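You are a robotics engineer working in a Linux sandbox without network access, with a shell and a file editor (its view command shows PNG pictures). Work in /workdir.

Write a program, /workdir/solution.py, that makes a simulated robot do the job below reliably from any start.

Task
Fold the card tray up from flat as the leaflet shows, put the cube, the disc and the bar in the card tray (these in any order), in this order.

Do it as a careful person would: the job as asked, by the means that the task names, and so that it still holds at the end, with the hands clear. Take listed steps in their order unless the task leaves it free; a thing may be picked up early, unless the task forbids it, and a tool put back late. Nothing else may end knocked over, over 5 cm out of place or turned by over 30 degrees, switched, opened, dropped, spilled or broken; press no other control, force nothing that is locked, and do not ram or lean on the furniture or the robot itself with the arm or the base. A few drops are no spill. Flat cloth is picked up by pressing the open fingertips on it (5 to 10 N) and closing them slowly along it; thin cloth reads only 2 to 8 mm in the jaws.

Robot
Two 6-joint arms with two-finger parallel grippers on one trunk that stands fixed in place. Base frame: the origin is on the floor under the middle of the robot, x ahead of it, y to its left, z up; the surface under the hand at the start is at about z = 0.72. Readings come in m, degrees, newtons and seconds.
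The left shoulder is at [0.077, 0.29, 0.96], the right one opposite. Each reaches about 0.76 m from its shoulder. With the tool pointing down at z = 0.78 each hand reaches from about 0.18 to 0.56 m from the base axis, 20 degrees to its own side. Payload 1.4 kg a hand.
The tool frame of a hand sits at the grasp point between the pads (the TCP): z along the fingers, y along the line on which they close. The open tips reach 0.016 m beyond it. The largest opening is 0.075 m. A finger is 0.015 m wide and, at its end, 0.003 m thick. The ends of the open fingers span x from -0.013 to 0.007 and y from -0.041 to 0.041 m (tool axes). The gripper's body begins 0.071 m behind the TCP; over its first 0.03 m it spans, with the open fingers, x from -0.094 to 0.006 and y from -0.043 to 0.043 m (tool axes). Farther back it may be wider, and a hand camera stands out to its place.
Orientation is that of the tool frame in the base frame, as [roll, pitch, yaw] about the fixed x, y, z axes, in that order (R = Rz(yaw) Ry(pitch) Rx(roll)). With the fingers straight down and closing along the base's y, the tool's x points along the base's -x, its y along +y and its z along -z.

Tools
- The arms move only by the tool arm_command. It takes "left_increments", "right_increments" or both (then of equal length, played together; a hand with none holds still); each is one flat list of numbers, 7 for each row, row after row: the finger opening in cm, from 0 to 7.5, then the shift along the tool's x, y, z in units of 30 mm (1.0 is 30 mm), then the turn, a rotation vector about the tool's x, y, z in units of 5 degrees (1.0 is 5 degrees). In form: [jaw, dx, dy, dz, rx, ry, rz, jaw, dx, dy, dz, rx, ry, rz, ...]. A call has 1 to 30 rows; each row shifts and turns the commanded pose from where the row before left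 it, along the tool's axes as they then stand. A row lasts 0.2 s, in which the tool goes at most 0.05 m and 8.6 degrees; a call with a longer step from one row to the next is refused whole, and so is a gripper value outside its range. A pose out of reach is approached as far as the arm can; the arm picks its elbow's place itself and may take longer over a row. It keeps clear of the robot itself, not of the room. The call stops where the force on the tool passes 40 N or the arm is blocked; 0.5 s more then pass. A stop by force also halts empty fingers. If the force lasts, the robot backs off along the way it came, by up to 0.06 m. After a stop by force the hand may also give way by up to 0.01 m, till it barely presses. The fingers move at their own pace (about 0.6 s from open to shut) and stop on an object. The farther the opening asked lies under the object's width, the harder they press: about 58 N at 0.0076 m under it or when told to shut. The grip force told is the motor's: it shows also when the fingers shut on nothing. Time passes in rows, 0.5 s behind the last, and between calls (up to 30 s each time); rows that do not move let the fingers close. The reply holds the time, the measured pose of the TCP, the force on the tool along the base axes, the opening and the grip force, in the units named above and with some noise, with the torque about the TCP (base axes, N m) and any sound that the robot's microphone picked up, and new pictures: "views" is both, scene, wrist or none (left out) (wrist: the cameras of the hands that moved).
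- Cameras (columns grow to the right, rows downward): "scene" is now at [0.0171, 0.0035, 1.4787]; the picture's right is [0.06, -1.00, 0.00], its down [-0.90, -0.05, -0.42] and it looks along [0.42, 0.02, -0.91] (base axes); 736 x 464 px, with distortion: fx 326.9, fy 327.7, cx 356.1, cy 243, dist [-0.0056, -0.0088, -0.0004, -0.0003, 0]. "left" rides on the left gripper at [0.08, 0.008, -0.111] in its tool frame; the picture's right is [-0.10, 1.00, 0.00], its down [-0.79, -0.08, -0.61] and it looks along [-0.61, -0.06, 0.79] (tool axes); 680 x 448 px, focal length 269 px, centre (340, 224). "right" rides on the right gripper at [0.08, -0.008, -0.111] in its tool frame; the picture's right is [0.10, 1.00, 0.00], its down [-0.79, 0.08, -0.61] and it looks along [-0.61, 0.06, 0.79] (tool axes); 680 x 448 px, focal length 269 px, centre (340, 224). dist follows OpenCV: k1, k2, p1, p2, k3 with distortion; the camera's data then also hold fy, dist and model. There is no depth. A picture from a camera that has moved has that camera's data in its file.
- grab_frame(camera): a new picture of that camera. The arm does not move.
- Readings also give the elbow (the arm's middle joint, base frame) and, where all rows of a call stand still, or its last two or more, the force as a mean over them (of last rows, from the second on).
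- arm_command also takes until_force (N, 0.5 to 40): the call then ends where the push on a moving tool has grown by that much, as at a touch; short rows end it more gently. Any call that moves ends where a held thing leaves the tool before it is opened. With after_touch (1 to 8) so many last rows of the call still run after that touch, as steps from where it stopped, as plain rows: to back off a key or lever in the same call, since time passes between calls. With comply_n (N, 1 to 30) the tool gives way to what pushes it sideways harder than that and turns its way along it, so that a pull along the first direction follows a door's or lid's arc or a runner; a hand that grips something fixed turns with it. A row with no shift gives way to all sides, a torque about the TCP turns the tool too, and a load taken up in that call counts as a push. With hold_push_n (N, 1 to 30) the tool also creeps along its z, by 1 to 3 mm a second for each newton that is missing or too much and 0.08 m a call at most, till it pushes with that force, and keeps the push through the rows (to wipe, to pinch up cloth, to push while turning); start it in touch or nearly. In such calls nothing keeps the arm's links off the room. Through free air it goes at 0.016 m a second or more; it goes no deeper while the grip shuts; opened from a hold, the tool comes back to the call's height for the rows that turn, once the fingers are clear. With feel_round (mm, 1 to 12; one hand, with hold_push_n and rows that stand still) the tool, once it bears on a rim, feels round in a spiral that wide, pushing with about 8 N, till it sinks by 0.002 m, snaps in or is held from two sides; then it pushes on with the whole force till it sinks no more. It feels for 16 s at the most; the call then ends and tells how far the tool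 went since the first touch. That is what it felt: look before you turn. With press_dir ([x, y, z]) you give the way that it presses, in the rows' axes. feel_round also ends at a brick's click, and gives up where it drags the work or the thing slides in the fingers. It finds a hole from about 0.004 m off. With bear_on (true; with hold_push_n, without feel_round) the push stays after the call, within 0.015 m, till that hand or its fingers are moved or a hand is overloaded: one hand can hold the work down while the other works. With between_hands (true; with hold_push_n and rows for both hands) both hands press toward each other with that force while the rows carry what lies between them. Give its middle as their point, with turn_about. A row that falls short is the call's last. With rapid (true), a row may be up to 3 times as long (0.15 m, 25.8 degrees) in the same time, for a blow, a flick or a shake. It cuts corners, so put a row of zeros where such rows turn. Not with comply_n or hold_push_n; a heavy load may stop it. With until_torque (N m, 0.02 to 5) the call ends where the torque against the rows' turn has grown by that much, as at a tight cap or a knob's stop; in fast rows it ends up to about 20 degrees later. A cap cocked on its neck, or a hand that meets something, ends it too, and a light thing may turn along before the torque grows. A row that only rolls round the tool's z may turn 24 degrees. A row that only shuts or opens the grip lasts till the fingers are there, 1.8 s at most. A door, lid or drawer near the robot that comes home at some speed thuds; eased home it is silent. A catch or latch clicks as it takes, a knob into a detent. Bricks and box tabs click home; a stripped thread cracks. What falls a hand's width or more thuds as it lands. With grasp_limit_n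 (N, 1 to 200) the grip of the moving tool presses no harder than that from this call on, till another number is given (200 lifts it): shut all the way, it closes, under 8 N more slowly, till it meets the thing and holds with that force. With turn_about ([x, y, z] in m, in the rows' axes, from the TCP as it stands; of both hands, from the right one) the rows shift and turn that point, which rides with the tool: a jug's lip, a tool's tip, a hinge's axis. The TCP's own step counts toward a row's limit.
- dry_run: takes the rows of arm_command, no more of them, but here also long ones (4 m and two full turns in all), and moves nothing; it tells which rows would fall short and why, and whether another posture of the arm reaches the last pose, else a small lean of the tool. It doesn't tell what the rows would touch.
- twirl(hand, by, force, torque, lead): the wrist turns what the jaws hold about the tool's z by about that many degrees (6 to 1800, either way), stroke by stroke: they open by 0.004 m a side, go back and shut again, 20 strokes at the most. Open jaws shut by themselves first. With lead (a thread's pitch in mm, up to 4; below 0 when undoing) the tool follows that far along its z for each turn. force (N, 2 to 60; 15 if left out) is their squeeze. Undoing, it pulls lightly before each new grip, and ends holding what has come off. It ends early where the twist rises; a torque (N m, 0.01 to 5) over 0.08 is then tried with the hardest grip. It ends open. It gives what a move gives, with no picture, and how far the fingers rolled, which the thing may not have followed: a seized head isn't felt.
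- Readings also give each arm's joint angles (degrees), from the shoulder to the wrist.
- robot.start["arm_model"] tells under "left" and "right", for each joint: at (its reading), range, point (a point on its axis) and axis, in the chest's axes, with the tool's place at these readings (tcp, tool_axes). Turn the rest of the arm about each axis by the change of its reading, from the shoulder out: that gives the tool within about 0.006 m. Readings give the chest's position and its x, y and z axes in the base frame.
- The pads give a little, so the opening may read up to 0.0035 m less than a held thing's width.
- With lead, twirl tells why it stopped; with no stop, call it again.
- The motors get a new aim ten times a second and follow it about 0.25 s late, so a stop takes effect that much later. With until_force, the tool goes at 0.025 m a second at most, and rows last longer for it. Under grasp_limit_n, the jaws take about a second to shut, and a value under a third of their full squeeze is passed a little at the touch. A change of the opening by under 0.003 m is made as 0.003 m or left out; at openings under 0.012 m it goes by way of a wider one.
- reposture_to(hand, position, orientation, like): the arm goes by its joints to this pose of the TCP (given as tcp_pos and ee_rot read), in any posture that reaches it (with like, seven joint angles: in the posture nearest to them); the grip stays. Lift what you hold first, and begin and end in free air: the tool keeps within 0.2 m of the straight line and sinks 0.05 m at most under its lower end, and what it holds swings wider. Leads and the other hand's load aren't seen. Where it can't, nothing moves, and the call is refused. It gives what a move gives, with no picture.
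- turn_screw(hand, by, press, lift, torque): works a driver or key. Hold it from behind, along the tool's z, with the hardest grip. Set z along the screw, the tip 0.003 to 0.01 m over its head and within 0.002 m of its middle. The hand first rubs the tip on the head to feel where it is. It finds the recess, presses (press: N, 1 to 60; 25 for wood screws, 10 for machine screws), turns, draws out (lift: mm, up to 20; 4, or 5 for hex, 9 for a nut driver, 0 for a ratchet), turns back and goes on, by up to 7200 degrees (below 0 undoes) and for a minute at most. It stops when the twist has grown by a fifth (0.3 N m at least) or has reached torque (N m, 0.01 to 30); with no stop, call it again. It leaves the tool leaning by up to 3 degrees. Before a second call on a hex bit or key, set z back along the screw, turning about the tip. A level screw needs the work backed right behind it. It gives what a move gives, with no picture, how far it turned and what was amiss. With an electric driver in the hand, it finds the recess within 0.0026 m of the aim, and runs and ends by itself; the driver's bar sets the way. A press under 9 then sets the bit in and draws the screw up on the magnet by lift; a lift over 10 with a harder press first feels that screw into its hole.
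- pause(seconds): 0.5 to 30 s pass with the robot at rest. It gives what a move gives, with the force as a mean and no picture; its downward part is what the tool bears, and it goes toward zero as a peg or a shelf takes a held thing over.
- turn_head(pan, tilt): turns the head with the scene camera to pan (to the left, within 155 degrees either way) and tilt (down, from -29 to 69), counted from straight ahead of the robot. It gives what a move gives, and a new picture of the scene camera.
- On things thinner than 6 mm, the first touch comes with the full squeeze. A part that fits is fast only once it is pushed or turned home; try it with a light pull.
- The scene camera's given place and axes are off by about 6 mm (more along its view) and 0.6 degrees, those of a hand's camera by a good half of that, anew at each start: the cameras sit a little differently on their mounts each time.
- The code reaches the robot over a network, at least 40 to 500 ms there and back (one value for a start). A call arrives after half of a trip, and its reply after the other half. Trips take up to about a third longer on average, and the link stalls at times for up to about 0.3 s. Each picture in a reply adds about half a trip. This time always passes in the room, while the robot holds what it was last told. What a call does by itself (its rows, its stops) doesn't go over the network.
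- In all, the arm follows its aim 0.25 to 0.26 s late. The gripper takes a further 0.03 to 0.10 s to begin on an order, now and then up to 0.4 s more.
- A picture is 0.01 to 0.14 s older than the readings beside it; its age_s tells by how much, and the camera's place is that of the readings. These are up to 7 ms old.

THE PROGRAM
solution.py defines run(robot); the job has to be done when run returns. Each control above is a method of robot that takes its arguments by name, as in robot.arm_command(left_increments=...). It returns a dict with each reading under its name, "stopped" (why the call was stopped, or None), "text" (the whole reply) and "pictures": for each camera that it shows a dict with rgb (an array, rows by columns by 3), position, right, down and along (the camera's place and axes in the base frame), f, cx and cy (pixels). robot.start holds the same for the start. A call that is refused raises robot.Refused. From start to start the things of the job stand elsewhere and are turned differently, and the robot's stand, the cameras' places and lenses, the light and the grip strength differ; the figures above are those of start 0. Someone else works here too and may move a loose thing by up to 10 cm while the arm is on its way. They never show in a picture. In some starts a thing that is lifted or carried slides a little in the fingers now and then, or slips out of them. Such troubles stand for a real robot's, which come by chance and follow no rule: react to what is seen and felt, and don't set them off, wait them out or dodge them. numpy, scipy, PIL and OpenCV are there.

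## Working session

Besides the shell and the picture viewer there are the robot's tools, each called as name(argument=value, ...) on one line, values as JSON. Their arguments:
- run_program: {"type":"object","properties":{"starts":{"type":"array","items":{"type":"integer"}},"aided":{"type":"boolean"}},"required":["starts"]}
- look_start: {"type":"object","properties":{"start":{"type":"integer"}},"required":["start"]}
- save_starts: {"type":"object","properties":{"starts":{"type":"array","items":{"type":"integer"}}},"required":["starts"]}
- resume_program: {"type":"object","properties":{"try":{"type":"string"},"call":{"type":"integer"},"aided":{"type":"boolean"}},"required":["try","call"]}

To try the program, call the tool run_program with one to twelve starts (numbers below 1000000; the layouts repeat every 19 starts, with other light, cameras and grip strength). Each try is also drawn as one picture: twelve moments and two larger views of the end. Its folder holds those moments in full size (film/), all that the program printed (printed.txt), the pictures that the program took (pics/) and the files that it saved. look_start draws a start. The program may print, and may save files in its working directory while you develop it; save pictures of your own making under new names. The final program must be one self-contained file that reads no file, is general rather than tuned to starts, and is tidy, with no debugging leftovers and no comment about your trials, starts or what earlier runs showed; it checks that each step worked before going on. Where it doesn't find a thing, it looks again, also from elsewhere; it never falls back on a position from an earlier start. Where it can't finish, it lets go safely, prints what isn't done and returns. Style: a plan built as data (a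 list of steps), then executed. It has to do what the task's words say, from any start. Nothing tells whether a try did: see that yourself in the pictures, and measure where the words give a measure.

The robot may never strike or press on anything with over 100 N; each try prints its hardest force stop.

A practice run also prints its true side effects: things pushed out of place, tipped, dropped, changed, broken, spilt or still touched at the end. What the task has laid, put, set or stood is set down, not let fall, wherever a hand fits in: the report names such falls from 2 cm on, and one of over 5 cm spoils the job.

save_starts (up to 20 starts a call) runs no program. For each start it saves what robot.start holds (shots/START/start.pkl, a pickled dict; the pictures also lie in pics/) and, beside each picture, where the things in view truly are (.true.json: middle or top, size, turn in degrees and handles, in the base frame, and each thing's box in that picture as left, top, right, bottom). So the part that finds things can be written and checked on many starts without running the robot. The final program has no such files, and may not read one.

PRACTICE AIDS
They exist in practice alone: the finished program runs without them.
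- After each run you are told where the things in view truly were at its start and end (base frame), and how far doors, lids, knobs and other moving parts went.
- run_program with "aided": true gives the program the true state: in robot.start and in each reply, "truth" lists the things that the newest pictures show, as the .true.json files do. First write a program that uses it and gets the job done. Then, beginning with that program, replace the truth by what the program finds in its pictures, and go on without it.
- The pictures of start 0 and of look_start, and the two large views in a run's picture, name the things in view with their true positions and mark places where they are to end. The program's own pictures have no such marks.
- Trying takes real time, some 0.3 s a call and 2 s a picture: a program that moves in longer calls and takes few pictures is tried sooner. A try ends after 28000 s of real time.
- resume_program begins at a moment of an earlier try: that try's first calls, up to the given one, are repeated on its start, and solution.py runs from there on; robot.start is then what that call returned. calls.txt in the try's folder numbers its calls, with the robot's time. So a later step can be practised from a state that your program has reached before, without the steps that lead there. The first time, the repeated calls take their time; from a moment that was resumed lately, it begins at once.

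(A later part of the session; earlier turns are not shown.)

```bash
cd /workdir/dev; cat f3_see.py
```

```text
# ---------------------------------------------------------------------------------------------------- seeing

class View:
    """A picture with its camera. In its hue, grey is 0, the table is near -1 and the card near +1.

    The camera's colour cast is judged from the hues of all its pictures so far, which are counted in tally.
    """

    def __init__(self, picture, tally):
        self.pos = np.array(picture['position'], float)
        self.R = Rotation.from_matrix(np.array([picture[k] for k in ('right', 'down', 'along')]).T).as_matrix()
        self.f = np.array([picture['f'], picture.get('fy', picture['f'])])
        self.c = np.array([picture['cx'], picture['cy']]) - 0.5
        self.dist, self.zoom = picture.get('dist'), self.f[0] * 0.005 / (self.pos[2] - TABLE)     # pixels for 5 mm
        smooth = cv2.GaussianBlur(picture['rgb'].astype(np.float32), (0, 0), 0.7)
        self.light = smooth.mean(2)
        hue = (smooth[..., 0] - smooth[..., 2]) / (smooth[..., 0] + smooth[..., 2] + 8)
        tally += np.convolve(np.histogram(hue[self.light > 40], len(tally), (-0.505, 0.505))[0], [1, 2, 3, 2, 1], 'same')
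        cast = max(range(-10, 16), key=lambda k: tally[29 + k] * (tally[72 + k] + 100)) / 100
        self.hue = (hue - cast) / 0.215
        self.open = np.ones(hue.shape, np.float32)

    def project(self, points, pos=None, R=None):
        d = (points - (self.pos if pos is None else pos)) @ (self.R if R is None else R)
        z = np.maximum(d[..., 2], 0.02)
        x, y = d[..., 0] / z, d[..., 1] / z
        if self.dist is not None:
            k1, k2, p1, p2, k3 = self.dist
            r = np.minimum(x * x + y * y, 3.0)
            g = 1 + r * (k1 + r * (k2 + r * k3))
            x, y = x * g + 2 * p1 * x * y + p2 * (r + 2 * x * x), y * g + p1 * (r + 2 * y * y) + 2 * p2 * x * y
        return np.stack([x, y], -1) * self.f + self.c

    @staticmethod
    def at(image, uv):
        return map_coordinates(image, [uv[..., 1], uv[..., 0]], order=1)

    def from_above(self, image, xs, ys, height=0.0):
        points = grid(xs, ys, [TABLE + height])
        return self.at(image, self.project(points)).reshape(len(xs), len(ys))

    def hide(self, centres, radii):
        """Leaves out what these balls cover."""
        depths = (centres - self.pos) @ self.R[:, 2]
        for uv, radius, depth in zip(self.project(centres), radii, depths):
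            if depth > radius + 0.03:
                cv2.circle(self.open, tuple(int(k) for k in uv), int(1.1 * self.f[0] * radius / depth), 0, -1)

    def hide_shelf(self):
        """Leaves out what lies behind the robot's own shelf."""
        rays = np.insert((np.dstack(np.indices(self.hue.shape)[::-1]) - self.c) / self.f, 2, 1, -1) @ self.R.T
        for z in SHELF.centre[2] + SHELF.half[2] * np.array(SIGNS):
            x = self.pos[0] + (z - self.pos[2]) * rays[..., 0] / np.minimum(rays[..., 2], -1e-3)
            self.open[(rays[..., 2] < 0) & (x < SHELF.half[0])] = 0

    def outline(self, thing, points=None):
        """The thing's silhouette, and for each of its solids the corners that bound it."""
        uv = self.project(thing.points() if points is None else points).astype(np.float32)
        mask, hulls = np.zeros(self.hue.shape, np.uint8), []
        for solid in thing.solids():
            hulls.append(solid[cv2.convexHull(uv[solid], returnPoints=False)[:, 0]])
            cv2.fillConvexPoly(mask, (uv[hulls[-1]] * 16).astype(np.int32), 1, shift=4)
        return mask, hulls

    def card(self):
        return np.clip((self.hue - 0.2) / 0.7, -1, 1) * self.open

    def paper(self):
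        white = self.light > 1.35 * np.median(self.light[self.hue < -0.6])
        return np.where(self.hue > 0.5, 0.2, np.where(white & (self.hue > -0.5), 1, -0.7)).astype(np.float32) * self.open

    def grey(self):
        return np.clip((0.55 - np.abs(self.hue)) / 0.3, -1, 1).astype(np.float32)

    def part(self, kind):
        """Evidence of a part. The cube is mostly black and the others light grey, but what they mirror may change that."""
        small = cv2.resize(self.light, None, fx=1 / self.zoom, fy=1 / self.zoom, interpolation=cv2.INTER_AREA).astype(np.uint8)
        shade = self.light / (cv2.resize(cv2.medianBlur(small, 31), self.light.shape[::-1]) + 1.0)
        grey, black = self.grey(), np.minimum(0.72 + 0.3 * np.minimum(self.hue, 0) - shade, 0.6 - self.hue) / 0.15
        usual = np.maximum(black, np.minimum(grey, (1 - shade) / 0.15)) if kind.black else np.minimum(grey, -black)
        return np.clip(np.maximum(usual, np.minimum(grey, 0.6)), -1, 1).astype(np.float32) * self.open

    def without(self, boxes):
        """A mask of what these boxes leave free."""
        mask = np.ones(self.hue.shape, np.uint8)
        for box in boxes:
            uv = self.project(box.centre + cuboid(*box.half + 0.003) @ box.axes.T)
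            cv2.fillConvexPoly(mask, cv2.convexHull(uv.astype(np.int32)), 0)
        return mask


def table_top(view):
    """The part of the table top that the view shows, as a convex hull."""
    xs, ys = np.arange(0.1, 1.0, 0.005), np.arange(-0.7, 0.5, 0.005)
    hue = view.from_above(view.hue * view.open, xs, ys)
    coloured = cv2.morphologyEx((np.abs(hue) > 0.55).astype(np.uint8), cv2.MORPH_CLOSE, np.ones((3, 3)))
    labels = cv2.connectedComponents(cv2.morphologyEx(coloured, cv2.MORPH_OPEN, np.ones((5, 5))))[1]
    blue = (hue < -0.55) & (labels > 0)
    if blue.sum() < 1000:
        raise Trouble('the table is not in view')
    return Table(grid(xs, ys)[(blue & (labels == np.bincount(labels[blue]).argmax())).ravel()])


def covered(evidence, thing, points=None):
    """How much evidence the thing's silhouette covers, over pairs of a view and an image of evidence."""
    points, total = thing.points() if points is None else points, 0.0
    for view, image in evidence:
        mask = view.outline(thing, points)[0]
        total += cv2.mean(image, mask)[0] * cv2.countNonZero(mask)
    return total


def fitness(view, image):
    """Scores things by the evidence that they cover. Only their faces count against them."""
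    fitting, against = [(view, np.maximum(image, 0) / 2)], [(view, np.minimum(image, 0) + np.maximum(image, 0) / 2)]
    return lambda thing: covered(fitting, thing) + covered(against, thing, thing.face())


def climb(score, thing, sizes=(16, 8, 4, 2, 1)):
    """Shifts and turns a thing in ever smaller steps while its score grows."""
    best, lever = score(thing), norm(thing.corners()[:, :2]).max()
    for size in sizes:
        for _ in range(12):
            before = best
            for step, sign in product((*thing.frame.R.T[:2] / 1000, UP * 70 / lever), SIGNS):
                trial = thing.changed(sign * size * step)
                best, thing = max((best, thing), (score(trial), trial), key=lambda pair: pair[0])
            if best == before:
                break
    return thing


def sample(evidence, tray, spreads):
    """Draws trays around a guess, and again around the best of them, until they agree on what covers most evidence."""
    rng, size = np.random.default_rng(0), 3 + len(spreads)
    best = rng.normal(size=(100, size)) * 0.6
    best[0] = 0
    for _ in range(12):
        drawn = np.vstack([best[:5], rng.multivariate_normal(best.mean(0), 1.3 * np.cov(best.T) + 1e-3 * np.eye(size), 120)])
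        best = drawn[np.argsort([30 * x @ x - covered(evidence, varied(tray, spreads, x)) for x in drawn])[:25]]
    return varied(tray, spreads, best[0])


def varied(tray, spreads, x):
    """The tray shifted, turned and bent by multiples of what is to be expected."""
    angles = {crease: tray.angles[crease] + k * spread for k, (crease, spread) in zip(x[3:], spreads.items())}
    return tray.changed(x[:3] * (0.015, 0.015, 5), angles)


def search(view, image, thing, span, yaws):
    """Slides the thing's silhouette, seen from above, over the evidence.

    Gives the thing at its best place and its score there: 1 if it covers evidence alone and has none around it.
    """
    extent, (x0, y0, _) = thing.corners(), thing.frame.pose
    cell, half, height = norm(extent).max() / 40000 + 0.001, 52, extent[:, 2].mean() / 1000
    steps, near = (np.arange(-n, n + 1) * cell for n in (half + round(span / cell), half))
    around = view.grey() if isinstance(thing, Part) else image
    inner, outer = (view.from_above(evidence, x0 + steps, y0 + steps, height) for evidence in (image, around))
    found = []
    for yaw in yaws:
        turned = thing.changed(UP * yaw)
        shape, face = (view.from_above(view.outline(turned, points)[0].astype(np.float32), x0 + near, y0 + near, height)
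                       for points in (turned.points(), turned.face()))
        rim = cv2.dilate(shape, np.ones((7, 7))) - shape
        scores = (0.55 * cv2.matchTemplate(inner, face / (face.sum() + 1), cv2.TM_CCORR)
                  - 0.45 * cv2.matchTemplate(outer, rim / (rim.sum() + 1), cv2.TM_CCORR))
        _, score, _, (j, i) = cv2.minMaxLoc(scores)
        found.append((turned.changed((steps[i + half], steps[j + half], 0)), score))
    return max(found, key=lambda pair: pair[1])


def locate(view, image, thing, span, yaws):
    """Searches, searches again from the place found, which changes the perspective, and climbs."""
    thing, score = search(view, image, search(view, image, thing, span, yaws)[0], 0.03, (-4, 0, 4))
    return climb(fitness(view, image), thing, sizes=(8, 4, 2, 1)), score


def along_outline(view, thing, points, spacing):
    """Places along the outline of each solid, as weights of the thing's points, and the outline's normals there."""
    corners, weights, normals, one = view.project(points), [], [], np.eye(len(points))
    for hull in view.outline(thing, points)[1]:
        for a, b in zip(hull, np.roll(hull, -1)):
            count = int(norm(points[b] - points[a]) / spacing)
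            share = ((np.arange(count) + 1) / (count + 1))[:, None]
            weights.append(one[a] * (1 - share) + one[b] * share)
            normals.append(np.tile(unit(corners[b] - corners[a])[::-1] * (1, -1), (count, 1)))
    return np.concatenate(weights), np.concatenate(normals)


def gauge(view, part):
    """Fits a part to its edges in a near view. Gives it, and how many mm lower than expected its size shows it to lie."""
    images, sunk = (1.5 * np.log(view.light + 10), 0.5 * view.hue), 0
    ray = part.face().mean(0) - view.pos
    for step, depths in ((1.5, np.arange(-12, 19, 3)), (0.5, np.arange(-3, 3.1, 0.75))):
        outlines = [(points, *along_outline(view, part, points, 0.005)) for points in (part.points(), part.face())]
        edge = part.frame.local(np.concatenate([weights @ points for points, weights, _ in outlines]))
        across = np.concatenate([normals for _, _, normals in outlines]) * (step + 1)
        turns = [0] if isinstance(part, Disc) else np.arange(-4, 5, 2) * step
        trials = grid(*[np.arange(-6, 7) * step / 1000] * 2, turns, depths)
        shifts, sinks = trials[:, :3] - trials[:, 3:] * ray * (1, 1, 0) / ray[2] / 1000, sunk + trials[:, 3]
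        uv = view.project(Frame(part.frame.pose + shifts).world(edge - UP * sinks[:, None, None]))
        contrast = np.hypot(*[view.at(image, uv + across) - view.at(image, uv - across) for image in images])
        best = np.argmax(np.log(np.tanh(contrast / 0.6).mean(1) + 1e-6) - (sinks * ray[2] / 6) ** 2)
        part, sunk = part.changed(shifts[best]), sinks[best]
    return part, sunk


def trace(view, tray, reach):
    """Finds the card's edge in a picture near its expected silhouette.

    Gives the weights of the tray's corners for each point of the edge, where each point was seen, the edge's normal
    there, and the number of points that should have been seen.
    """
    points = tray.points()
    weights, normals = along_outline(view, tray, points, 0.007)
    uv, mask = view.project(weights @ points), view.outline(tray)[0].astype(np.float32)
    free = np.all([(view.at(mask, uv + k * normals) < 0.1) & (view.at(view.open, uv + k * normals) > 0.9) for k in (2, 4, 6)], 0)
    weights, normals, uv = weights[free], normals[free], uv[free]
    s = np.arange(-reach - 3, reach + 3.1, 0.5)
    hue = view.at(view.hue, uv[:, None] + s[None, :, None] * normals[:, None])
    inner, outer, step, s = hue[:, :-12], hue[:, 12:], hue[:, 4:-8] - hue[:, 8:-4], s[6:-6]
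    score = step * ((inner > 0.6) & (outer < 0.3)) * (1 - 0.5 * (s / (reach + 1)) ** 2)
    i, k = np.arange(len(uv)), score.argmax(1)
    near = np.clip(k[:, None] + np.arange(-3, 4), 0, len(s) - 1)
    slope = np.maximum(step[i[:, None], near], 1e-3) ** 2
    shift = (slope * s[near]).sum(1) / slope.sum(1)
    found = score[i, k] > 0.35
    return weights[found], (uv + shift[:, None] * normals)[found], normals[found], len(uv)


def refine(views, tray, spreads, reaches=(8, 5, 3, 3)):
    """Fits the tray's place and creases to its edges; gives it with the share of its edge that was seen in place."""
    posed, x = partial(varied, tray, spreads), np.zeros(3 + len(spreads))

    def misses(x):
        points = posed(x).points()
        return np.concatenate([((view.project(weights @ points) - seen) * normals).sum(1)
                               for view, (weights, seen, normals, _) in zip(views, traces)] + [2 * x])

    for reach in reaches:
        traces = [trace(view, posed(x), reach) for view in views]
        x = least_squares(misses, x, loss='soft_l1', f_scale=max(0.6, reach / 5), max_nfev=8).x
    return posed(x), (np.abs(misses(x)[:-len(x)]) < 2).sum() / max(40, sum(t[3] for t in traces))


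def fit_tray(views, tray, outcomes, span, yaws):
    """The tray that fits the views best, near its last place and with any of the outcomes; the last view shows it whole."""
    angles, evidence = tray.angles, [(view, view.card()) for view in views]
    spreads = {c: 2 for c in angles if abs(angles[c]) > 5} | {c: 4 for c in angles if c[0] == 'ear' and angles['wall', c[2]] > 57}
    spreads |= {c: 12 for c in angles if c[0] == 'wall' and angles[c] > 57} | dict.fromkeys(outcomes[0], 20)
    spreads = {c: spread for c, spread in spreads.items() if c not in tray.fixed()}
    loose, score = {crease: spread for crease, spread in spreads.items() if spread > 5}, partial(covered, evidence)
    found = [climb(score, search(*evidence[-1], tray.changed(0, outcome), span, yaws)[0], sizes=(4, 2)) for outcome in outcomes]
    return refine(views, sample(evidence, max(found, key=score), loose), spreads)


def fingertip(light, guess):
    """Where the dark point of a finger lies in a picture, within some pixels of a guess."""
    zoom, half = 4, 26
    u0, v0 = np.round(guess).astype(int) - half
    patch = cv2.resize(light[v0:v0 + 2 * half, u0:u0 + 2 * half], None, fx=zoom, fy=zoom, interpolation=cv2.INTER_CUBIC)
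    dark, bright = np.percentile(patch, 4), np.percentile(patch, 60)
    for _ in range(2):
        labels, boxes = cv2.connectedComponentsWithStats((patch < (dark + bright) / 2).astype(np.uint8))[1:3]
        rising = [k for k in range(1, len(boxes)) if boxes[k, 1] + boxes[k, 3] == len(patch) and boxes[k, 1] > 0]
        if not rising or bright < 1.25 * dark:
            return None
        finger = labels == max(rising, key=lambda k: boxes[k, 4])
        top = finger.any(1).argmax()
        rows, point = finger[top + 4 * zoom:top + 10 * zoom], slice(top + 20 * zoom)
        if not len(rows) or not 3 * zoom < rows.sum(1).mean() < 16 * zoom:
            return None
        grown, shrunk = (f(finger.astype(np.uint8), np.ones((5 * zoom, 5 * zoom))) > 0 for f in (cv2.dilate, cv2.erode))
        dark = np.median(patch[point][shrunk[point]]) if shrunk[point].any() else dark
        bright = np.median(patch[~grown])
    u = np.nonzero(finger[top + 2 * zoom:top + 6 * zoom])[1].mean()
    return np.array([u0 + (u + 0.5) / zoom - 0.5, v0 + top / zoom - 0.5])
```

```bash
cd /workdir/dev; sed -n '150,300p' f6_folds.py; cat f7_plan.py
```

```text
    return [[stop.moved(0, rz(90 - 90 * end)) for stop in stops] for stops in ways]


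def stances(tilts, xs=(0, 30, -30, 60, -60)):
    return [(x, tool(heading, tilt)) for tilt, x, heading in product(tilts, xs, (180, 0))]


def between(tray, crease, wanted):
    """The outcomes from the wanted angle of a crease back to its present one."""
    now = tray.angles[crease]
    return [{crease: angle} for angle in np.linspace(wanted, now, 2 + int(abs(wanted - now) / 25))]


def wall_work(tray, side):
    angle, square = tray.angles['wall', side], straighten if ('square', side) in tray.marks else crease
    fold, result = (pry, angle + 13) if angle < 21 else (erect, 72) if angle < 57 else (square, 87)
    folds = [fold(side, angle, *stance) for stance in stances((5, 13, 21, 29))]
    return Work(folds, between(tray, ('wall', side), result), mark=('square', side))


def ear_work(tray, end, side):
    ear = ('ear', end, side)
    folds = [swing_ear(side * end, tray.angles['wall', side], min(tray.angles[ear], 70), heading, tilt)
             for tilt, heading in product((10, 18, 26), (180, 0))]
    holds = [hold(-132, heading, tilt) for tilt, heading in product((24, 34), (40, -40, 10, -10, 70, -70))]
    return Work(at_end(end, folds), between(tray, ear, 90), at_end(end, holds), ear)


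def pitch_work(tray, end):
    leans = (180, -20), (0, 20), (0, 32), (180, -9), (0, 44)
    folds = [pitch(side * end, tray.angles['wall', side], x, tool(*lean)) for lean, x, side in product(leans, (60, 40), SIGNS)]
    return Work(at_end(end, folds), between(tray, ('outer', end), 31))


def end_work(tray, end):
    creases = [(name, end) for name in END_CREASES]
    fold = lock if tray.angles['outer', end] > CLOSED else partial(roll_over, [tray.angles[c] for c in creases])
    folds = [fold(heading, tilt) for tilt, heading in product((12, 20, 28), (90, -90))]
    holds = [hold(-55, heading, tilt) for tilt, heading in product((29, 22), (20, -20, 0, 40, -40))]
    outcomes = [dict(zip(creases, angles)) for angles in ((90, 90, 90), (52, 56, 37), (50, 3, 3), (31, 0, 0))]
    return Work(at_end(end, folds), outcomes, at_end(end, holds), ('locked', end))


# Each stage gives the works of its kind that can come next, the most urgent first; it is done when there are none.

def wall_stage(tray, least):
    sides = [side for side in SIGNS if tray.angles['wall', side] < least]
    sides.sort(key=lambda side: (not 4 < tray.angles['wall', side] < 57, ('square', side) in tray.marks))
    return [wall_work(tray, side) for side in sides]


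def ear_stage(tray):
    return [ear_work(tray, end, side) for end, side in product(SIGNS, SIGNS)
            if ('ear', end, side) not in tray.fixed() and tray.angles['top', end] < 30]


def end_stage(tray):
    ends = [end for end in SIGNS if ('locked', end) not in tray.marks]
    return (wall_stage(tray, 79) or ear_stage(tray) or [end_work(tray, end) for end in ends if tray.angles['outer', end] > 20]
            or [pitch_work(tray, end) for end in ends])


STAGES = {'stand the long walls up': partial(wall_stage, least=57),
          'crease the long walls square': partial(wall_stage, least=SQUARE),
          'swing the ears in': ear_stage,
          'roll the ends over and lock their tabs': end_stage}


def ahead(stage, tray, work):
    """This work and those that would follow it from its stage on, if each turns out as wanted."""
    stages = list(STAGES.values())
    while work:
        yield work
        tray = tray.changed(0, work.outcomes[0])
        tray = tray.marked(work.mark) if min(work.outcomes[0].values()) > SQUARE else tray
        work = next((work for later in stages[stages.index(stage):] for work in later(tray)), None)


# ---------------------------------------------------------------------------------------------------- the grips
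# A grip is three stops in a thing's frame: above it, around or just over it, and holding it.

def pressing(x, R):
    """A hold by friction, to slide the flat blank along; it cannot turn it."""
    at = partial(Stop, R=R, gap=70)
    return at((x, 0, 75)), at((x, 0, 11), pace=12, rest=1), at((x, 0, 0), pace=4, press=14)


def tray_grips(tray):
    walls = [(side, tray.angles['wall', side]) for side in SIGNS if tray.angles['wall', side] > 50]
    holds = [take_wall(*wall, *stance)
             for stance, wall in product(stances((10, 22, 34), (0, 35, -35)) + stances((0, 15, 30, 42), (55, -55)), walls)]
    slides = [pressing(x, tool(heading, tilt)) for tilt, x, heading in product((5, 20), (0, 40, -40), range(0, 360, 45))]
    return holds + slides * (len(walls) < 2)


def part_grip(part, heading, tilt, spin=0, along=0, play=24):
    """The more the hand leans, the higher it takes the part, so that its camera clears the table."""
    height = np.interp(tilt, (51, 56), (part.size[2] / 3 - 0.5, part.size[2] * 0.62))
    around = Stop(rz(heading) @ (tilt / 5 - 4, 0, 0) + (along, 0, height), tool(heading, tilt) @ rz(spin),
                  min(part.size[1] + play, OPEN), pace=10)
    return (replace(around, place=around.place + UP * 65, pace=22), replace(around, rest=1, settle=tilt < 52),
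            replace(around, gap=part.size[1], grip=FIRM, rest=5))


def part_grips(part):
    askew = [0] if isinstance(part, Disc) else [0, 15, -15]
    return [part_grip(part, heading + off, tilt)
            for tilt, off, heading in product((0, 12, 24, 34, 44, 51), askew, range(0, 360, max(part.period, 30)))]


def dragging(part, heading, spin):
    """A hold by friction on a part's top."""
    def at(x, z, R=tool(heading, 57) @ rz(spin), gap=10, **more):
        return Stop(rz(heading) @ (x - part.size[1] / 4, 0, part.size[2] + z), R, gap, **more)

    return at(-53, 45, tool(heading, 46), 50), at(0, 11, pace=12, rest=1, settle=True), at(0, -2, pace=4, press=16)


def far_grips(part):
    """Grips at the end of the arms' reach, by which a part may turn in the fingers; they only serve to fetch it nearer.

    The hand can lie flatter if it is spun about its fingers, but then they do not fit around the wide, low disc.
    """
    headings = sorted(range(0, 360, 5), key=lambda heading: abs(wrap(heading, part.period)))
    ways = product([(44, 0), (51, 0), (55, 0), *product(() if isinstance(part, Disc) else (57, 60, 63), (25, -25))], headings)
    if isinstance(part, Bar):
        return [part_grip(part, heading, tilt, spin, -tilt / 2 * np.sign(cos(heading)), 24 if spin else 40)
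                for (tilt, spin), heading in ways if abs(wrap(heading, 180)) <= 45]
    return [part_grip(part, heading, tilt, spin, play=30 if spin else OPEN) for (tilt, spin), heading in ways]


def drags(part):
    return [dragging(part, heading, spin) for heading, spin in product(range(0, 360, 10), (40, -40))]


def carry(grip, start, goal, lift, sunk=0):
    """The stops, in the world's frame, that take a thing from one pose, where it may seem sunk, to another."""
    above, around, holding = grip
    if holding.press:                               # the soft arm trails its aim while it drags
        goal = goal + 0.014 * unit((goal - start) * (1, 1, 0))
    poses = np.linspace(start, goal, 2 + int(max(norm(goal[:2] - start[:2]) / 0.04, abs(goal[2] - start[2]) / 20)))

    def at(stop, pose, z=0, **more):
        return replace(stop.moved((*pose[:2] * 1000, z), rz(pose[2])), **more)

    return [*[at(stop, start, -sunk) for stop in grip],
            *[at(holding, pose, lift, pace=13 if lift else 7, rest=0) for pose in poses],
            at(holding, goal, lift / 5, pace=13, rest=0), at(holding, goal, pace=4, rest=1),
            at(around, goal, rest=3, settle=False), at(above, goal)]


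# ---------------------------------------------------------------------------------------------------- planning

FOOTPRINT = np.concatenate([cuboid(98, 62, 0), cuboid(145, 40, 0)])      # what of the tray has to lie on the table
TRAY_AREA = np.arange(0.29, 0.52, 0.02), np.arange(-0.24, 0.07, 0.02)    # where the two hands can work on it
# Where a hand's camera may look from: the hand's heading off the arm's, its tilt and roll, and the distance.
GAZES = grid(np.arange(-100, 101, 20), np.arange(-10, 51, 10), (-20, 0, 20), (0.22, 0.28))
SIGHT = unit(np.array([-0.4, 0, 0.92]))             # a line of sight past the fingertips, in tool axes


def first(findings):
    return next(filter(None, findings), None)


def apart(poses, others):
    return norm(wrap(poses - others) * (1, 1, 0.002))


def off_centre(poses):
    return norm(poses[..., :2] - [axis.mean() for axis in TRAY_AREA])


def boxes_of(things):
    return [box for thing in things for box in thing.boxes()]


def clearance(points, boxes):
    """For rows of points, how many mm each row keeps from all boxes."""
    return np.min([box.distance(points).min(-1) for box in boxes], 0) * 1000


def leeway(arm, stops, poses, boxes):
    """The joint aims for stops on a thing at each of its poses, and the least reach or room that they have to spare."""
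    q, spare = arm.solve(*placed(stops, Frame(poses)))
    spare = spare.min(1)
    ok, gaps = spare > 0, np.array([stop.gap for stop in stops])
    spare[ok] = np.minimum(spare[ok], arm.room(q[ok], gaps, boxes + [arm.neighbour]).min(1))
    return q, spare


def choose(arms, work, poses, boxes, least):
    """For each pose of the tray, the first way to do the work there: the numbers of fold, arm and hold, or -1."""
    choice, holds = np.full((len(poses), 3), -1), {}
    for (i, fold), (k, arm) in product(enumerate(work.folds), enumerate(arms)):
        left = np.flatnonzero(choice[:, 0] < 0)
        q, spare = leeway(arm, fold, poses[left], boxes)
        for j, held in enumerate(work.holds if np.any(spare > least) else []):
            both = (spare > least) & (choice[left, 0] < 0)
            if held:
                if (k, j) not in holds:
                    holds[k, j] = leeway(arms[1 - k], held, poses, boxes)
                both &= holds[k, j][1][left] > least
                others = arms[1 - k].balls(holds[k, j][0][left[both], -1:], held[-1].gap)
                both[both] = arm.room(q[both], np.array([stop.gap for stop in fold]), [], others).min(1) > 0
            choice[left[both]] = i, k, j
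    return choice


def can_carry(arm, grip, start, goal, lift, boxes):
    return leeway(arm, carry(grip, start, goal, lift), WORLD.pose[None], boxes)[1][0] > 2


def carries(arms, thing, grips, goals, costs, boxes, lifts):
    """Ways to take the thing to one of the goals, the cheapest first: the arm, grip, goal and lift."""
    start, offers = thing.frame.pose, []
    goals = np.column_stack([goals[:, :2], start[2] + wrap(goals[:, 2] - start[2])])
    costs = costs + norm(goals[:, :2] - start[:2]) * 2 + np.abs(goals[:, 2] - start[2]) / 150
    for (rank, grip), arm in product(enumerate(grips), arms):
        spare = leeway(arm, grip, start[None], boxes)[1][0]
        if spare > 3:
            fits = np.flatnonzero(np.abs(goals[:, 2] - start[2]) < (1 if grip[2].press else 360))
            spare = np.minimum(spare, leeway(arm, grip, goals[fits], boxes)[1])
            totals = costs[fits] + rank / len(grips) + np.maximum(12 - spare, 0) / 20
            offers += [(totals[k], arm, grip, goals[fits[k]]) for k in np.argsort(totals) if spare[k] > 3][:40]
    cloud = thing.cloud()
    for _, arm, grip, goal in sorted(offers, key=lambda offer: offer[0])[:400]:
        for lift in [0] if grip[2].press else lifts:
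            swept = Frame(np.linspace(start, goal, 16)).world(cloud + UP * max(lift - thing.droop, 0))
            if clearance(swept[2:], boxes + [SHELF]).min() > 6 and can_carry(arm, grip, start, goal, lift, boxes):
                yield arm, grip, goal, lift


def find_move(arms, thing, grips, goals, costs, stations, boxes, lifts, fetching=()):
    """A carry to one of the goals, or else to a station from which another carry leads there, or None.

    If none of the grips reaches the thing, lists of less sure ones may fetch it to a station nearby.
    """
    direct = first(carries(arms, thing, grips, goals, costs, boxes, lifts))
    if direct:
        return direct
    onward, tried = np.full(len(stations), np.inf), [thing.frame.pose]
    for (rank, grip), arm in product(enumerate(grips), arms):
        if np.any(leeway(arm, grip, goals, boxes)[1] > 3):
            left = np.flatnonzero(np.isinf(onward))
            onward[left[leeway(arm, grip, stations[left], boxes)[1] > 10]] = 2 * rank / len(grips)
    useful = np.isfinite(onward) & (apart(stations, thing.frame.pose) > 0.04)
    moves = [carries(arms, thing, ways, stations[useful], onward[useful] * (1 if ways is grips else 0.12), boxes, (25, *lifts))
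             for ways in (grips, *fetching)]
    for move in chain(*moves):
        if apart(move[2], tried).min() > 0.04:
            if first(carries(arms, thing.changed(move[2] - thing.frame.pose), grips, goals, costs, boxes, lifts)):
                return move
            tried.append(move[2])


def viewpoints(arm, points, boxes):
    """Joint aims from which the hand's camera looks at these points, the camera's places and the shares in view."""
    turned, tilt, roll, distance = GAZES.T
    target = points.mean(0)
    R = tool(atan2(*(target - arm.chain.foot)[1::-1]) + turned, tilt, roll)
    eyes = target - R @ SIGHT * distance[:, None]
    q, spare = arm.solve(eyes - R @ arm.lens[0], R)
    right, down, along = np.moveaxis((points - eyes[:, None]) @ (R @ arm.lens[1]), -1, 0)
    seen = ((np.abs(right) < 1.2 * along) & (down > -0.8 * along) & (down < 0.15 * along)).mean(1)
    ok = (spare > 8) & (arm.room(q, OPEN, boxes + [TOP]) > 30)
    return q[ok], eyes[ok], seen[ok]
```

```bash
cd /workdir/dev; cat dh.py; cat mk.sh; ls; ls ../runs | tail -40 | tr '\n' ' '
```

```text
# ======================================================================== dev harness
import pickle, time, traceback, os
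np.set_printoptions(precision=1, suppress=True, linewidth=200)
RESUME, UNTIL, ACTS, VERBOSE = None, 99, 999, False
class Halt(Exception): pass
say, TRACE, SUMMARY = print, open('trace.txt', 'w'), []
def print(*a):
    say(*a, file=TRACE, flush=True); s = ' '.join(map(str, a))
    if any(s.startswith(p.aim + ':') for p in PLAN): SUMMARY.append(f"{JOB.hands.robot.n}:{s.split()[0]}:{s.split(': ', 1)[1][4:44]}")
    elif s.startswith(('UNDONE', 'halt', 'Traceback')) or 'File' in s: SUMMARY.append(s)
class Spy:
    def __init__(s, robot, state):
        s.r, s.Refused, s.log = robot, robot.Refused, []
        s.start = state['start'] if state else dict(robot.start)
        s.n, s.known = (state['n'], state['known']) if state else (0, {})
        s.t = robot.start['time_s']; s.note(robot.start)
    def note(s, o):
        if o.get('pictures') and 'truth' in o: s.known.update({t['name']: t for t in o['truth']})
        s.t = o.get('time_s', s.t)
    def __getattr__(s, name):
        def f(**kw):
            if VERBOSE and name == 'arm_command': kw['views'] = VERBOSE
            o = getattr(s.r, name)(**kw); s.n += 1; s.note(o)
            s.log.append((s.n, name, kw, {k: bool(v) if k == 'pictures' else v for k, v in o.items()}))
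            for line in o['text'].split('\n'):
                if not line.startswith(('left_', 'right_', 'chest', 'head', 'time', 'left joints', 'right joints', 'truth', 'stops so far')) and line.strip() not in ('', 'taken'): print(f'   [{s.n}]', line[:150])
            return o
        return f
def short(c): return c[0][0] + ''.join('+' if k > 0 else '-' for k in c[1:])
def true_angles(job):
    K = job.hands.robot.known
    if 'card tray' not in K: return {}
    f = 1 if abs(wrap(K['card tray']['yaw'] - job.tray.frame.yaw)) < 90 else -1
    E, S = {f: 'right', -f: 'left'}, {f: 'back', -f: 'front'}
    name = lambda c: f'{S[c[1]]} wall' if c[0] == 'wall' else f'{E[c[1]]} {S[c[2]]} ear' if c[0] == 'ear' else E[c[1]] + {'outer': ' outer wall', 'top': ' wall top', 'inner': ' inner wall'}[c[0]]
    return {c: K.get('card tray ' + name(c), {'now': np.nan})['now'] for c in Tray.CREASES}
def report(job):
    if not job.tray: return ''
    K, T, t = job.hands.robot.known, true_angles(job), job.tray
    s = f'({t.frame.pose[0]:.3f},{t.frame.pose[1]:.3f},{wrap(t.frame.yaw):.0f})'
    if T: s += f" err {(t.frame.pose[:2] - K['card tray']['centre'][:2]) * 1000} {wrap(t.frame.yaw - K['card tray']['yaw'], 180):.0f}"
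    old = getattr(job, 'shown', {}); job.shown = {c: (a, T.get(c, a)) for c, a in t.angles.items()}
    for c, (a, b) in reversed(job.shown.items()):
        if max(abs(a - old.get(c, (0, 0))[0]), abs(b - old.get(c, (0, 0))[1])) > 2.5: s += f' {short(c)} {a:.0f}' + (f'/{b:.0f}' if T else '')
        else: job.shown[c] = old.get(c, (0, 0))
    return s
def parts_report(job):
    K = job.hands.robot.known
    return ' '.join(f"{k.name}{'*' * (k in job.placed)} " + (f"{(p.frame.pose[:2] - K[k.name]['centre'][:2]) * 1000}{wrap(p.frame.yaw - K[k.name]['yaw'] - 90, k.period):.0f}" if k.name in K else str(p.frame.pose * (1000, 1000, 1))) for k, p in job.parts.items())
def save_state(job):
    spy = job.hands.robot
    d = dict(start=spy.start, n=spy.n, known=spy.known, head=dict(job.hands.cameras['scene'].__dict__),
             arms=[{k: v for k, v in a.__dict__.items() if k not in ('chain', 'neighbour')} for a in job.hands.arms],
             table=job.table and job.table.points()[:, :2], tray=job.tray and (job.tray.frame.pose, job.tray.angles), marks=job.tray and job.tray.marks, leaflet=job.leaflet and job.leaflet.frame.pose,
             parts={k.name: p.frame.pose for k, p in job.parts.items()}, placed=[k.name for k in job.placed],
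             rest={k: v for k, v in job.__dict__.items() if k not in ('hands', 'arms', 'table', 'tray', 'leaflet', 'parts', 'placed', 'head_poses', 'shown')})
    pickle.dump(d, open(f'state_{spy.n}.pkl', 'wb'))
def load_state(job, d):
    job.hands.cameras['scene'].__dict__.update(d['head'])
    for a, v in zip(job.hands.arms, d['arms']): a.__dict__.update(v)
    if d['tray']: job.table, job.tray, job.leaflet = Table(d['table']), Tray(*d['tray']), Leaflet(d['leaflet'])
    if d['tray']: job.tray = job.tray.marked(*d.get('marks', d['rest'].get('marks', ())))
    job.parts = {k: k(d['parts'][k.name]) for k in PARTS if k.name in d['parts']}; job.placed = {k for k in PARTS if k.name in d['placed']}
    job.__dict__.update({k: v for k, v in d['rest'].items() if k != 'clicks' or 'marks' in d['rest'] or 'marks' in d})
def pack(view): return {k: v.astype(np.float16) if k in ('hue', 'light', 'open') else v for k, v in view.__dict__.items()}
_fit_tray, _follow, FITS, NOTES = fit_tray, Hands.follow, [], []
def fit_tray(views, tray, outcomes, span, yaws):
    out = _fit_tray(views, tray, outcomes, span, yaws); NOTES.append(f'q{out[1]:.2f}')
    pickle.dump(dict(views=[pack(v) for v in views], tray=(tray.frame.pose, tray.angles), marks=tray.marks, outcomes=outcomes, span=span, yaws=yaws,
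                     out=(out[0].frame.pose, out[0].angles, out[1]), truth=JOB.tray and true_angles(JOB), known=JOB.hands.robot.known), open(f'fit_{JOB.hands.robot.n}.pkl', 'wb'))
    return out
def follow(self, arm, frame, stops):
    if len(stops) > 1:
        R = stops[0].R
        NOTES.append(f'{arm.hand[0]}{len(stops)}@{self.robot.n}')
    _follow(self, arm, frame, stops)
Hands.follow = follow
def wrapped(step):
    def act(job):
        global ACTS
        if ACTS <= 0: raise Halt
        ACTS -= 1
        try: step.act(job)
        finally:
            print(f"{job.hands.robot.n} t{job.hands.robot.t:.0f} {step.aim.split()[0]} {' '.join(NOTES)} {report(job)} {parts_report(job) if step.aim.split()[0] in ('put', 'find', 'learn') else ''}"); NOTES.clear()
            if not job.away(): save_state(job)
    return replace(step, act=act)
def run(robot):
    global JOB
    state = RESUME and pickle.load(open('/workdir/runs/' + RESUME, 'rb'))
    if state: open('resumed.txt', 'w').write(RESUME)
    spy = Spy(robot, state); JOB = job = Job(spy)
    if state: load_state(job, state); report(job) if job.tray else 0
    try:
        if 'experiment' in globals(): return experiment(job)
        undone = carry_out(job, [wrapped(s) for s in PLAN[state['step'] if state and 'step' in state else FIRST:UNTIL]])
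        print('UNDONE', [s.aim for s in undone][:1], 'clicks', {k: len(v) for k, v in job.clicks.items() if v})
    except Halt: print('halt')
    except Exception: print(traceback.format_exc()[-900:])
    finally: pickle.dump(spy.log, open('log.pkl', 'wb')); say(' | '.join(SUMMARY)[-700:], f'calls {spy.n} t {spy.t:.0f}')
FIRST = 0
#!/bin/bash
# ./mk.sh            -> the final program;  ./mk.sh 'SETTINGS' [files] -> with the dev harness
cd /workdir/dev; cat f1_base.py f2_things.py f3_see.py f4_arm.py f5_move.py f6_folds.py f7_plan.py f8_job.py > ../solution.py
if [ $# -gt 0 ]; then cat dh.py >> ../solution.py; echo "$1" >> ../solution.py; shift; for f in $@; do cat $f >> ../solution.py; done; fi
python -m py_compile ../solution.py
arm0.py
bak
base.py
cal.pkl
cal1.py
cal2.py
cal3.pkl
cal3.py
cal4.py
chain2.py
crops.py
dh.py
draw.py
dry.py
e1.py
e10.py
e11.py
e12.py
e13.py
e14.py
e15.py
e16.py
e17.py
e18.py
e19.py
e2.py
e20.py
e21.py
e22.py
e23.py
e24.py
e3.py
e4.py
e5.py
e6.py
e7.py
e8.py
e9.py
ed.py
f1_base.py
f2_things.py
f3_see.py
f4_arm.py
f5_move.py
f6_folds.py
f7_plan.py
f8_job.py
fake.py
fit2.py
geo1.py
kin.py
leaflets.pkl
lg.py
lgw.py
map1.py
mk.sh
mkworlds.py
mkworlds2.py
mont.py
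o1.png
o2.png
o3.png
old_crease.py
plate1.py
r.py
rect.py
rect2.py
s_arm.py
s_base.py
s_view.py
t_106.py
t_106b.py
t_106c.py
t_apex.py
t_check.py
t_col.py
t_cube.py
t_disc.py
t_drag.py
t_ears.py
t_edge.py
t_far.py
t_find.py
t_fit.py
t_fric.py
t_grip.py
t_hyst.py
t_inside.py
t_leaf.py
t_light.py
t_lock.py
t_map.py
t_mc.py
t_mc2.py
t_moved.py
t_parts.py
t_parts2.py
t_pic.py
t_plan.py
t_put.py
t_range.py
t_range2.py
t_range3.py
t_range4.py
t_range5.py
t_range6.py
t_refit.py
t_robust.py
t_room.py
t_s.py
t_spot.py
t_stiff.py
t_tips.py
t_touch.py
t_v.py
tab.py
vis0.py
worlds.pkl
x1.py
x2.py
x3.py
x4.py
x_cut.py
x_flip.py
xp.py
104_start149 105_start150 105_start151 105_start152 105_start153 105_start154 105_start155 105_start156 105_start157 105_start158 105_start159 105_start160 105_start161 106_start150 107_start150 108_start150 109_start150 110_start150 111_start150 112_start150 113_start150 114_start150 115_start150 116_start150 117_start162 117_start163 117_start164 117_start165 117_start166 117_start167 117_start168 117_start169 117_start170 117_start171 117_start172 117_start173 118_start164 119_start164 120_start164 121_start164 
```

```bash
cd /workdir/dev; cat f4_arm.py; sed -n '1,200p' f2_things.py | grep -n "class Part" -A60
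```

```text
# ---------------------------------------------------------------------------------------------------- the arms

OPEN = 75.0
TIP = np.array([0.005, 0.0, 0.016])                 # between the points of the fingers, in tool axes
# Balls (x, y, z, radius) that cover the left hand, in tool axes: the finger on its +y side, shut, and its body.
FINGER = np.array([(0.001, 0.003, 0.011, 0.004), (-0.005, 0.006, -0.004, 0.009), (-0.015, 0.008, -0.025, 0.016),
                   (-0.027, 0.008, -0.046, 0.022)])
BODY = np.array([(0.087, 0.008, -0.122, 0.019), (0.045, 0, -0.125, 0.014), (-0.044, 0, -0.09, 0.04),
                 (-0.044, 0, -0.13, 0.04), (-0.044, 0, -0.18, 0.04),
                 *[(x, y, -0.066, 0.012) for x in (-0.005, -0.045, -0.085) for y in (-0.053, 0.053)]])
WRIST = np.array([(0, 0, -0.071, 0.05), (-0.067, 0, 0, 0.038)])
RADII = np.concatenate([FINGER[:, 3], FINGER[:, 3], BODY[:, 3], WRIST[:, 3], [0.045] * 3])
FINGERS = 2 * len(FINGER)
SWING = {'left': (-90, 4), 'right': (-45, 90)}      # the arms stay in front of the robot
PARKED = {'left': np.array([-10.0, -22, 122, 68, 90, 0]), 'right': np.array([-25.0, -22, 122, 68, 90, 0])}


class Chain:
    """The six joints of an arm, sized from the model that the robot gives. Takes one pose or arrays of them."""
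    USED = [0, 1, 3, 4, 5, 6]

    def __init__(self, start, hand):
        model, chest = start['arm_model'][hand], UP * round(start['chest position'][2], 3)
        sense = np.array([np.sign(model['axis'][0][2]), 1, 1, 1, 1, 1])
        q = np.array(model['at'])[self.USED] * sense
        self.range = np.sort(np.array(model['range'])[self.USED] * sense[:, None])
        self.range[0] = SWING[hand]
        points = np.array(model['point'])[self.USED] + chest
        self.foot = np.array([*points[0, :2], points[1, 2]])
        shoulder, elbow, wrist, centre = (points[1:5] - self.foot) @ rz(q[0])
        self.out, self.upper, self.fore = shoulder[0], norm(elbow - shoulder), norm(wrist - elbow)
        self.bend = atan2(*(wrist - elbow)[::2]) - q[1] - q[2]
        self.drop, self.hand = (centre - wrist) @ ry(q[1:4].sum())[:, 2], np.zeros(3)
        self.hand = np.array(model['tool_axes']) @ (model['tcp'] + chest - self.forward(q)[0])

    def forward(self, q):
        """The TCP, the tool's axes, the places of shoulder, elbow, wrist and wrist centre, and the wrist's axes."""
        q = np.moveaxis(q, -1, 0)
        swing = rz(q[0])
        places = [self.foot + self.out * swing[..., 0]]
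        for length, angle in ((self.upper, q[1]), (self.fore, q[1] + q[2] + self.bend), (self.drop, q[1:4].sum(0))):
            link = swing @ ry(angle)
            places.append(places[-1] + length * link[..., 2])
        R = link @ rx(q[4] - 90) @ rz(q[5])
        return places[-1] + R @ self.hand, R, np.stack(places, -2), link

    def inverse(self, p, R):
        """The joint angles for a pose, and a measure of the reach that is left (below 0: out of reach)."""
        centre = p - R @ self.hand - self.foot
        swing = atan2(centre[..., 1], centre[..., 0])
        M = rz(-swing) @ R
        pitch = atan2(M[..., 0, 2], M[..., 2, 2]) % 360
        r = norm(centre[..., :2]) - self.out - self.drop * sin(pitch)
        z = centre[..., 2] - self.drop * cos(pitch)
        stretch = (r * r + z * z - self.upper ** 2 - self.fore ** 2) / (2 * self.upper * self.fore)
        elbow = np.degrees(np.arccos(np.clip(stretch, -1, 1)))
        lift = atan2(r, z) - atan2(self.fore * sin(elbow), self.upper + self.fore * cos(elbow))
        q = np.stack([swing, lift, elbow - self.bend, pitch - lift - elbow + self.bend,
                      np.degrees(np.arccos(np.clip(M[..., 1, 2], -1, 1))), atan2(M[..., 1, 0], M[..., 1, 1])], -1)
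        return q, (1 - stretch) * 120

    def sag_torques(self, q):
        """What the arm's weight puts on its second to fifth joint."""
        _, R, places, link = self.forward(q)
        centres = np.concatenate([(places[..., 1:, :] + places[..., :-1, :]) / 2,
                                  places[..., 3:, :] + 0.11 * R[..., None, :, 2]], -2)
        borne = np.triu(np.ones((4, 4))) * (15, 10, 8, 7)
        levers = borne @ centres - borne.sum(1)[:, None] * places
        axes = link.swapaxes(-1, -2)[..., [1, 1, 1, 0], :]
        return axes[..., 1] * levers[..., 0] - axes[..., 0] * levers[..., 1]


class Arm:
    """Turns an arm's readings into true poses, and true poses into aims.

    Its errors are the joints' offsets, the shift and tilt of its foot, the sag of four joints, and the shift and turn of
    its camera.
    """
    USUAL = np.concatenate([np.zeros(11), [0.04, 0.08, 0.5, 0.5], np.zeros(6)])
    SPREAD = np.array([1.5] * 3 + [2.5] * 3 + [0.005] * 3 + [0.8] * 2 + [0.04, 0.08, 0.4, 0.5] + [0.004] * 3 + [0.35] * 3)

    def __init__(self, start, hand):
        self.hand, self.chain, self.errors, self.neighbour = hand, Chain(start, hand), self.USUAL, None
        self.body = BODY[:, :3] * (1, 1 if hand == 'left' else -1, 1)
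        self.read(start)
        self.halt()
        self.jaw, self.tally = min(self.width, OPEN), np.zeros(101)
        self.lens = self.view(start['pictures'][hand]).mount

    def read(self, reply):
        R = Rotation.from_euler('xyz', reply[f'{self.hand}_ee_rot'], degrees=True).as_matrix()
        self.q = self.chain.inverse(np.array(reply[f'{self.hand}_tcp_pos']), R)[0]
        self.push, self.grip = reply[f'{self.hand}_ft_force'][2], reply[f'{self.hand}_grip_force']
        self.width = reply[f'{self.hand}_gripper_width'] * 1000

    def halt(self):
        """Notes that the robot holds the arm where it is. What it is told otherwise is the aim, plus slack and lead."""
        self.aim = self.told = self.q
        self.slack = self.lead = np.zeros(6)

    def joint_errors(self, errors, torques):
        return errors[:6] + (errors[11:15] * torques) @ np.eye(6)[1:5]

    def true(self, q, errors=None, torques=None):
        """What the chain gives, where it truly is at these joint readings."""
        errors = self.errors if errors is None else errors
        bent = self.joint_errors(errors, self.chain.sag_torques(q) if torques is None else torques)
        p, R, places, link = self.chain.forward(q + bent)
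        tilt, foot = rot([*errors[9:11], 0]), self.chain.foot
        return (p - foot) @ tilt.T + foot + errors[6:9], tilt @ R, (places - foot) @ tilt.T + foot + errors[6:9], tilt @ link

    def solve(self, p, R):
        """The joint aims for true poses of the TCP, and the degrees that they have to spare."""
        tilt, foot = rot([*self.errors[9:11], 0]), self.chain.foot
        q, spare = self.chain.inverse((p - foot - self.errors[6:9]) @ tilt + foot, tilt.T @ R)
        q = q - self.joint_errors(self.errors, self.chain.sag_torques(q))
        return q, np.minimum(spare, self.spare(q))

    def spare(self, q):
        return np.minimum(q - self.chain.range[:, 0], self.chain.range[:, 1] - q).min(-1)

    def tip(self, q):
        p, R = self.true(q)[:2]
        return p + R @ TIP, R

    def balls(self, q, jaw):
        """The centres of the balls that cover hand and forearm."""
        p, R, places, link = self.true(q)
        finger = FINGER[:, :3] + np.multiply.outer(jaw, [(0, 0.0005, 0)])
        hand = [p[..., None, :] + part @ R.swapaxes(-1, -2) for part in (finger, finger * (1, -1, 1), self.body)]
        wrist = places[..., 3:, :] + WRIST[:, :3] @ link.swapaxes(-1, -2)
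        forearm = np.array([(3, 0), (2, 1), (1, 2)]) / 3 @ places[..., 1:3, :]
        return np.concatenate([*hand, wrist, forearm], -2)

    def parking_box(self):
        """The room that the robot keeps free around this hand when it is parked."""
        balls, radii = self.balls(PARKED[self.hand], OPEN)[:-3], RADII[:-3, None] + 0.015
        low, high = (balls - radii).min(0), (balls + radii).max(0)
        return Box((low + high) / 2, np.eye(3), (high - low) / 2)

    def room(self, q, jaw, boxes, others=None):
        """How many mm the arm keeps from the robot, from boxes and from the other arm's balls; 0 if it meets the table."""
        balls = self.balls(q, jaw)
        gaps = [(balls[..., FINGERS:, 2] - RADII[FINGERS:]).min(-1) > TABLE - 0.001]
        gaps += [(box.distance(balls) - RADII).min(-1) - 0.01 for box in (SHELF, *SHOULDERS)]
        gaps += [(box.distance(balls) - RADII).min(-1) for box in boxes]
        if others is not None:
            gaps.append((norm(balls[..., None, :] - others[..., None, :, :]) - RADII - RADII[:, None]).min((-1, -2)) - 0.012)
        return np.min(gaps, 0) * 1000

    def view(self, picture):
        """A view of the hand's camera, from where that camera truly is."""
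        view, (p, R) = View(picture, self.tally), self.chain.forward(self.q)[:2]
        view.q, view.torques, view.width = self.q, self.chain.sag_torques(self.q), self.width
        view.mount = R.T @ (view.pos - p), R.T @ view.R
        view.pos, view.R = self.camera(view, self.errors)
        return view

    @staticmethod
    def mount(view, errors):
        return view.mount[0] + errors[15:18], rot(errors[18:21]) @ view.mount[1]

    def camera(self, view, errors):
        p, R = self.true(view.q, errors, view.torques)[:2]
        pos, axes = self.mount(view, errors)
        return p + R @ pos, R @ axes

    def fingertips(self, view, errors):
        """Where the hand's camera should see the points of the fingers."""
        points = np.array([TIP + (0, side * (view.width / 2000 + 0.0025), 0) for side in SIGNS])
        return view.project(points, *self.mount(view, errors))


class Head:
    """The scene camera. Its errors are a shift and a turn."""
    USUAL, SPREAD = np.zeros(6), np.array([0.005, 0.005, 0.008, 0.5, 0.5, 0.5])

    def __init__(self):
        self.errors, self.tally = self.USUAL, np.zeros(101)

    def view(self, picture):
        view = View(picture, self.tally)
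        view.mount = view.pos, view.R
        view.pos, view.R = self.camera(view, self.errors)
        return view

    @staticmethod
    def camera(view, errors):
        return view.mount[0] + errors[:3], rot(errors[3:]) @ view.mount[1]


def calibrate(edges, tips, tray):
    """Fits the errors of arms and head, and the blank's place, to what the cameras saw.

    Takes edges (carrier, view, trace) and fingertips (arm, view, pixels). Gives the blank, and how many pixels the edges
    of each view still miss it by.
    """
    carriers = list(dict.fromkeys(carrier for carrier, _, _ in edges))
    ends = np.cumsum([3] + [len(carrier.USUAL) for carrier in carriers])

    def unpack(x):
        shift, *parts = np.split(x, ends[:-1])
        return {c: c.USUAL + c.SPREAD * part for c, part in zip(carriers, parts)}, tray.changed(shift * (0.02, 0.02, 2))

    def edge_misses(errors, moved):
        points = moved.points()
        return [((view.project(weights @ points, *carrier.camera(view, errors[carrier])) - seen) * normals).sum(1)
                for carrier, view, (weights, seen, normals, _) in edges]

    def misses(x):
        errors, moved = unpack(x)
        fingers = [5 * (arm.fingertips(view, errors[arm]) - seen).ravel() for arm, view, seen in tips if arm in errors]
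        outlines = [5 * m / (1 + m * m / 4) ** 0.25 / len(m) ** 0.5 for m in edge_misses(errors, moved)]
        return np.concatenate(outlines + fingers + [x])

    errors, moved = unpack(least_squares(misses, np.zeros(ends[-1]), method='lm', max_nfev=14 * ends[-1], ftol=1e-4).x)
    for carrier in carriers:
        carrier.errors = errors[carrier]
    return moved, np.array([np.median(np.abs(m)) for m in edge_misses(errors, moved)])


62:class Part(Thing):
63-    """A metal part. Its sides mirror what lies around, so only its top, within the bevel, has a colour of its own."""
64-
65-    def face(self):
66-        return self.frame.world(self.corners() * (1 - 2 * self.bevel / self.size) * (1, 1, 0) + UP * self.size[2])
67-
68-
69-class Cube(Part):
70-    name, size, bevel, period, black = 'cube', np.array([33.0, 33.0, 33.0]), 1.3, 90, True
71-
72-
73-class Bar(Part):
74-    name, size, bevel, period, black = 'bar', np.array([70.0, 18.0, 18.0]), 0.5, 180, False
75-
76-
77-class Disc(Part):
78-    name, size, bevel, period, black = 'disc', np.array([45.0, 45.0, 20.0]), 1.3, 15, False
79-
80-    def corners(self):
81-        around, z = grid(np.arange(0, 360, 15), (0, self.size[2])).T
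82-        return np.stack([cos(around) * self.size[0] / 2, sin(around) * self.size[0] / 2, z], -1)
83-
84-
85-class Table(Thing):
86-    """The convex hull of places (x, y) on the table top."""
87-
88-    def __init__(self, places):
89-        super().__init__((0, 0, 0))
90-        self.hull = ConvexHull(places)
91-        low, high = self.hull.min_bound, self.hull.max_bound
92-        self.middle, self.span = (low + high) / 2, (high - low).max() / 2
93-
94-    def corners(self):
95-        return self.hull.points[self.hull.vertices] @ np.eye(2, 3) * 1000
96-
97-    def inside(self, points):
98-        """How many mm from the edge the points lie."""
99-        return -1000 * (points[..., :2] @ self.hull.equations[:, :2].T + self.hull.equations[:, 2]).max(-1)
100-
101-
102-class Leaflet(Thing):
103-    """The sign with the instructions: a sheet that leans back, toward +y, on a strut."""
104-
105-    def corners(self):
106-        return np.array([(-210, 0, 0), (210, 0, 0), (210, 0, 297), (-210, 0, 297)]) @ rx(-27).T
107-
108-    def boxes(self):
109-        sheet = Box(self.frame.world(rx(-27) @ (0, 30, 148)), self.frame.R @ rx(-27), np.array([0.21, 0.03, 0.15]))
110-        return [sheet, Box(self.frame.world((0, 150, 120)), self.frame.R, np.array([0.21, 0.05, 0.12]))]
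111-
112-
113-class Tray(Thing):
114-    """The card, with an angle for each crease, and marks for walls seen square, ears swung in and ends locked."""
115-    droop, marks, PANELS = 25, frozenset(), blank_panels()
116-    FLAT = np.concatenate([corners for corners, _ in PANELS])
117-    SOLIDS = np.split(np.arange(len(FLAT)), np.cumsum([len(corners) for corners, _ in PANELS])[:-1])
118-    # Each crease with the coordinate that it crosses, that coordinate's sign and its place; outermost first.
119-    CREASES = {**{(name, end): (0, end, END_CREASES[name]) for name in ('inner', 'top', 'outer') for end in SIGNS},
120-               **{('ear', end, side): (0, end, EAR) for end in SIGNS for side in SIGNS},
121-               **{('wall', side): (1, side, SIDE) for side in SIGNS}}
122-
```

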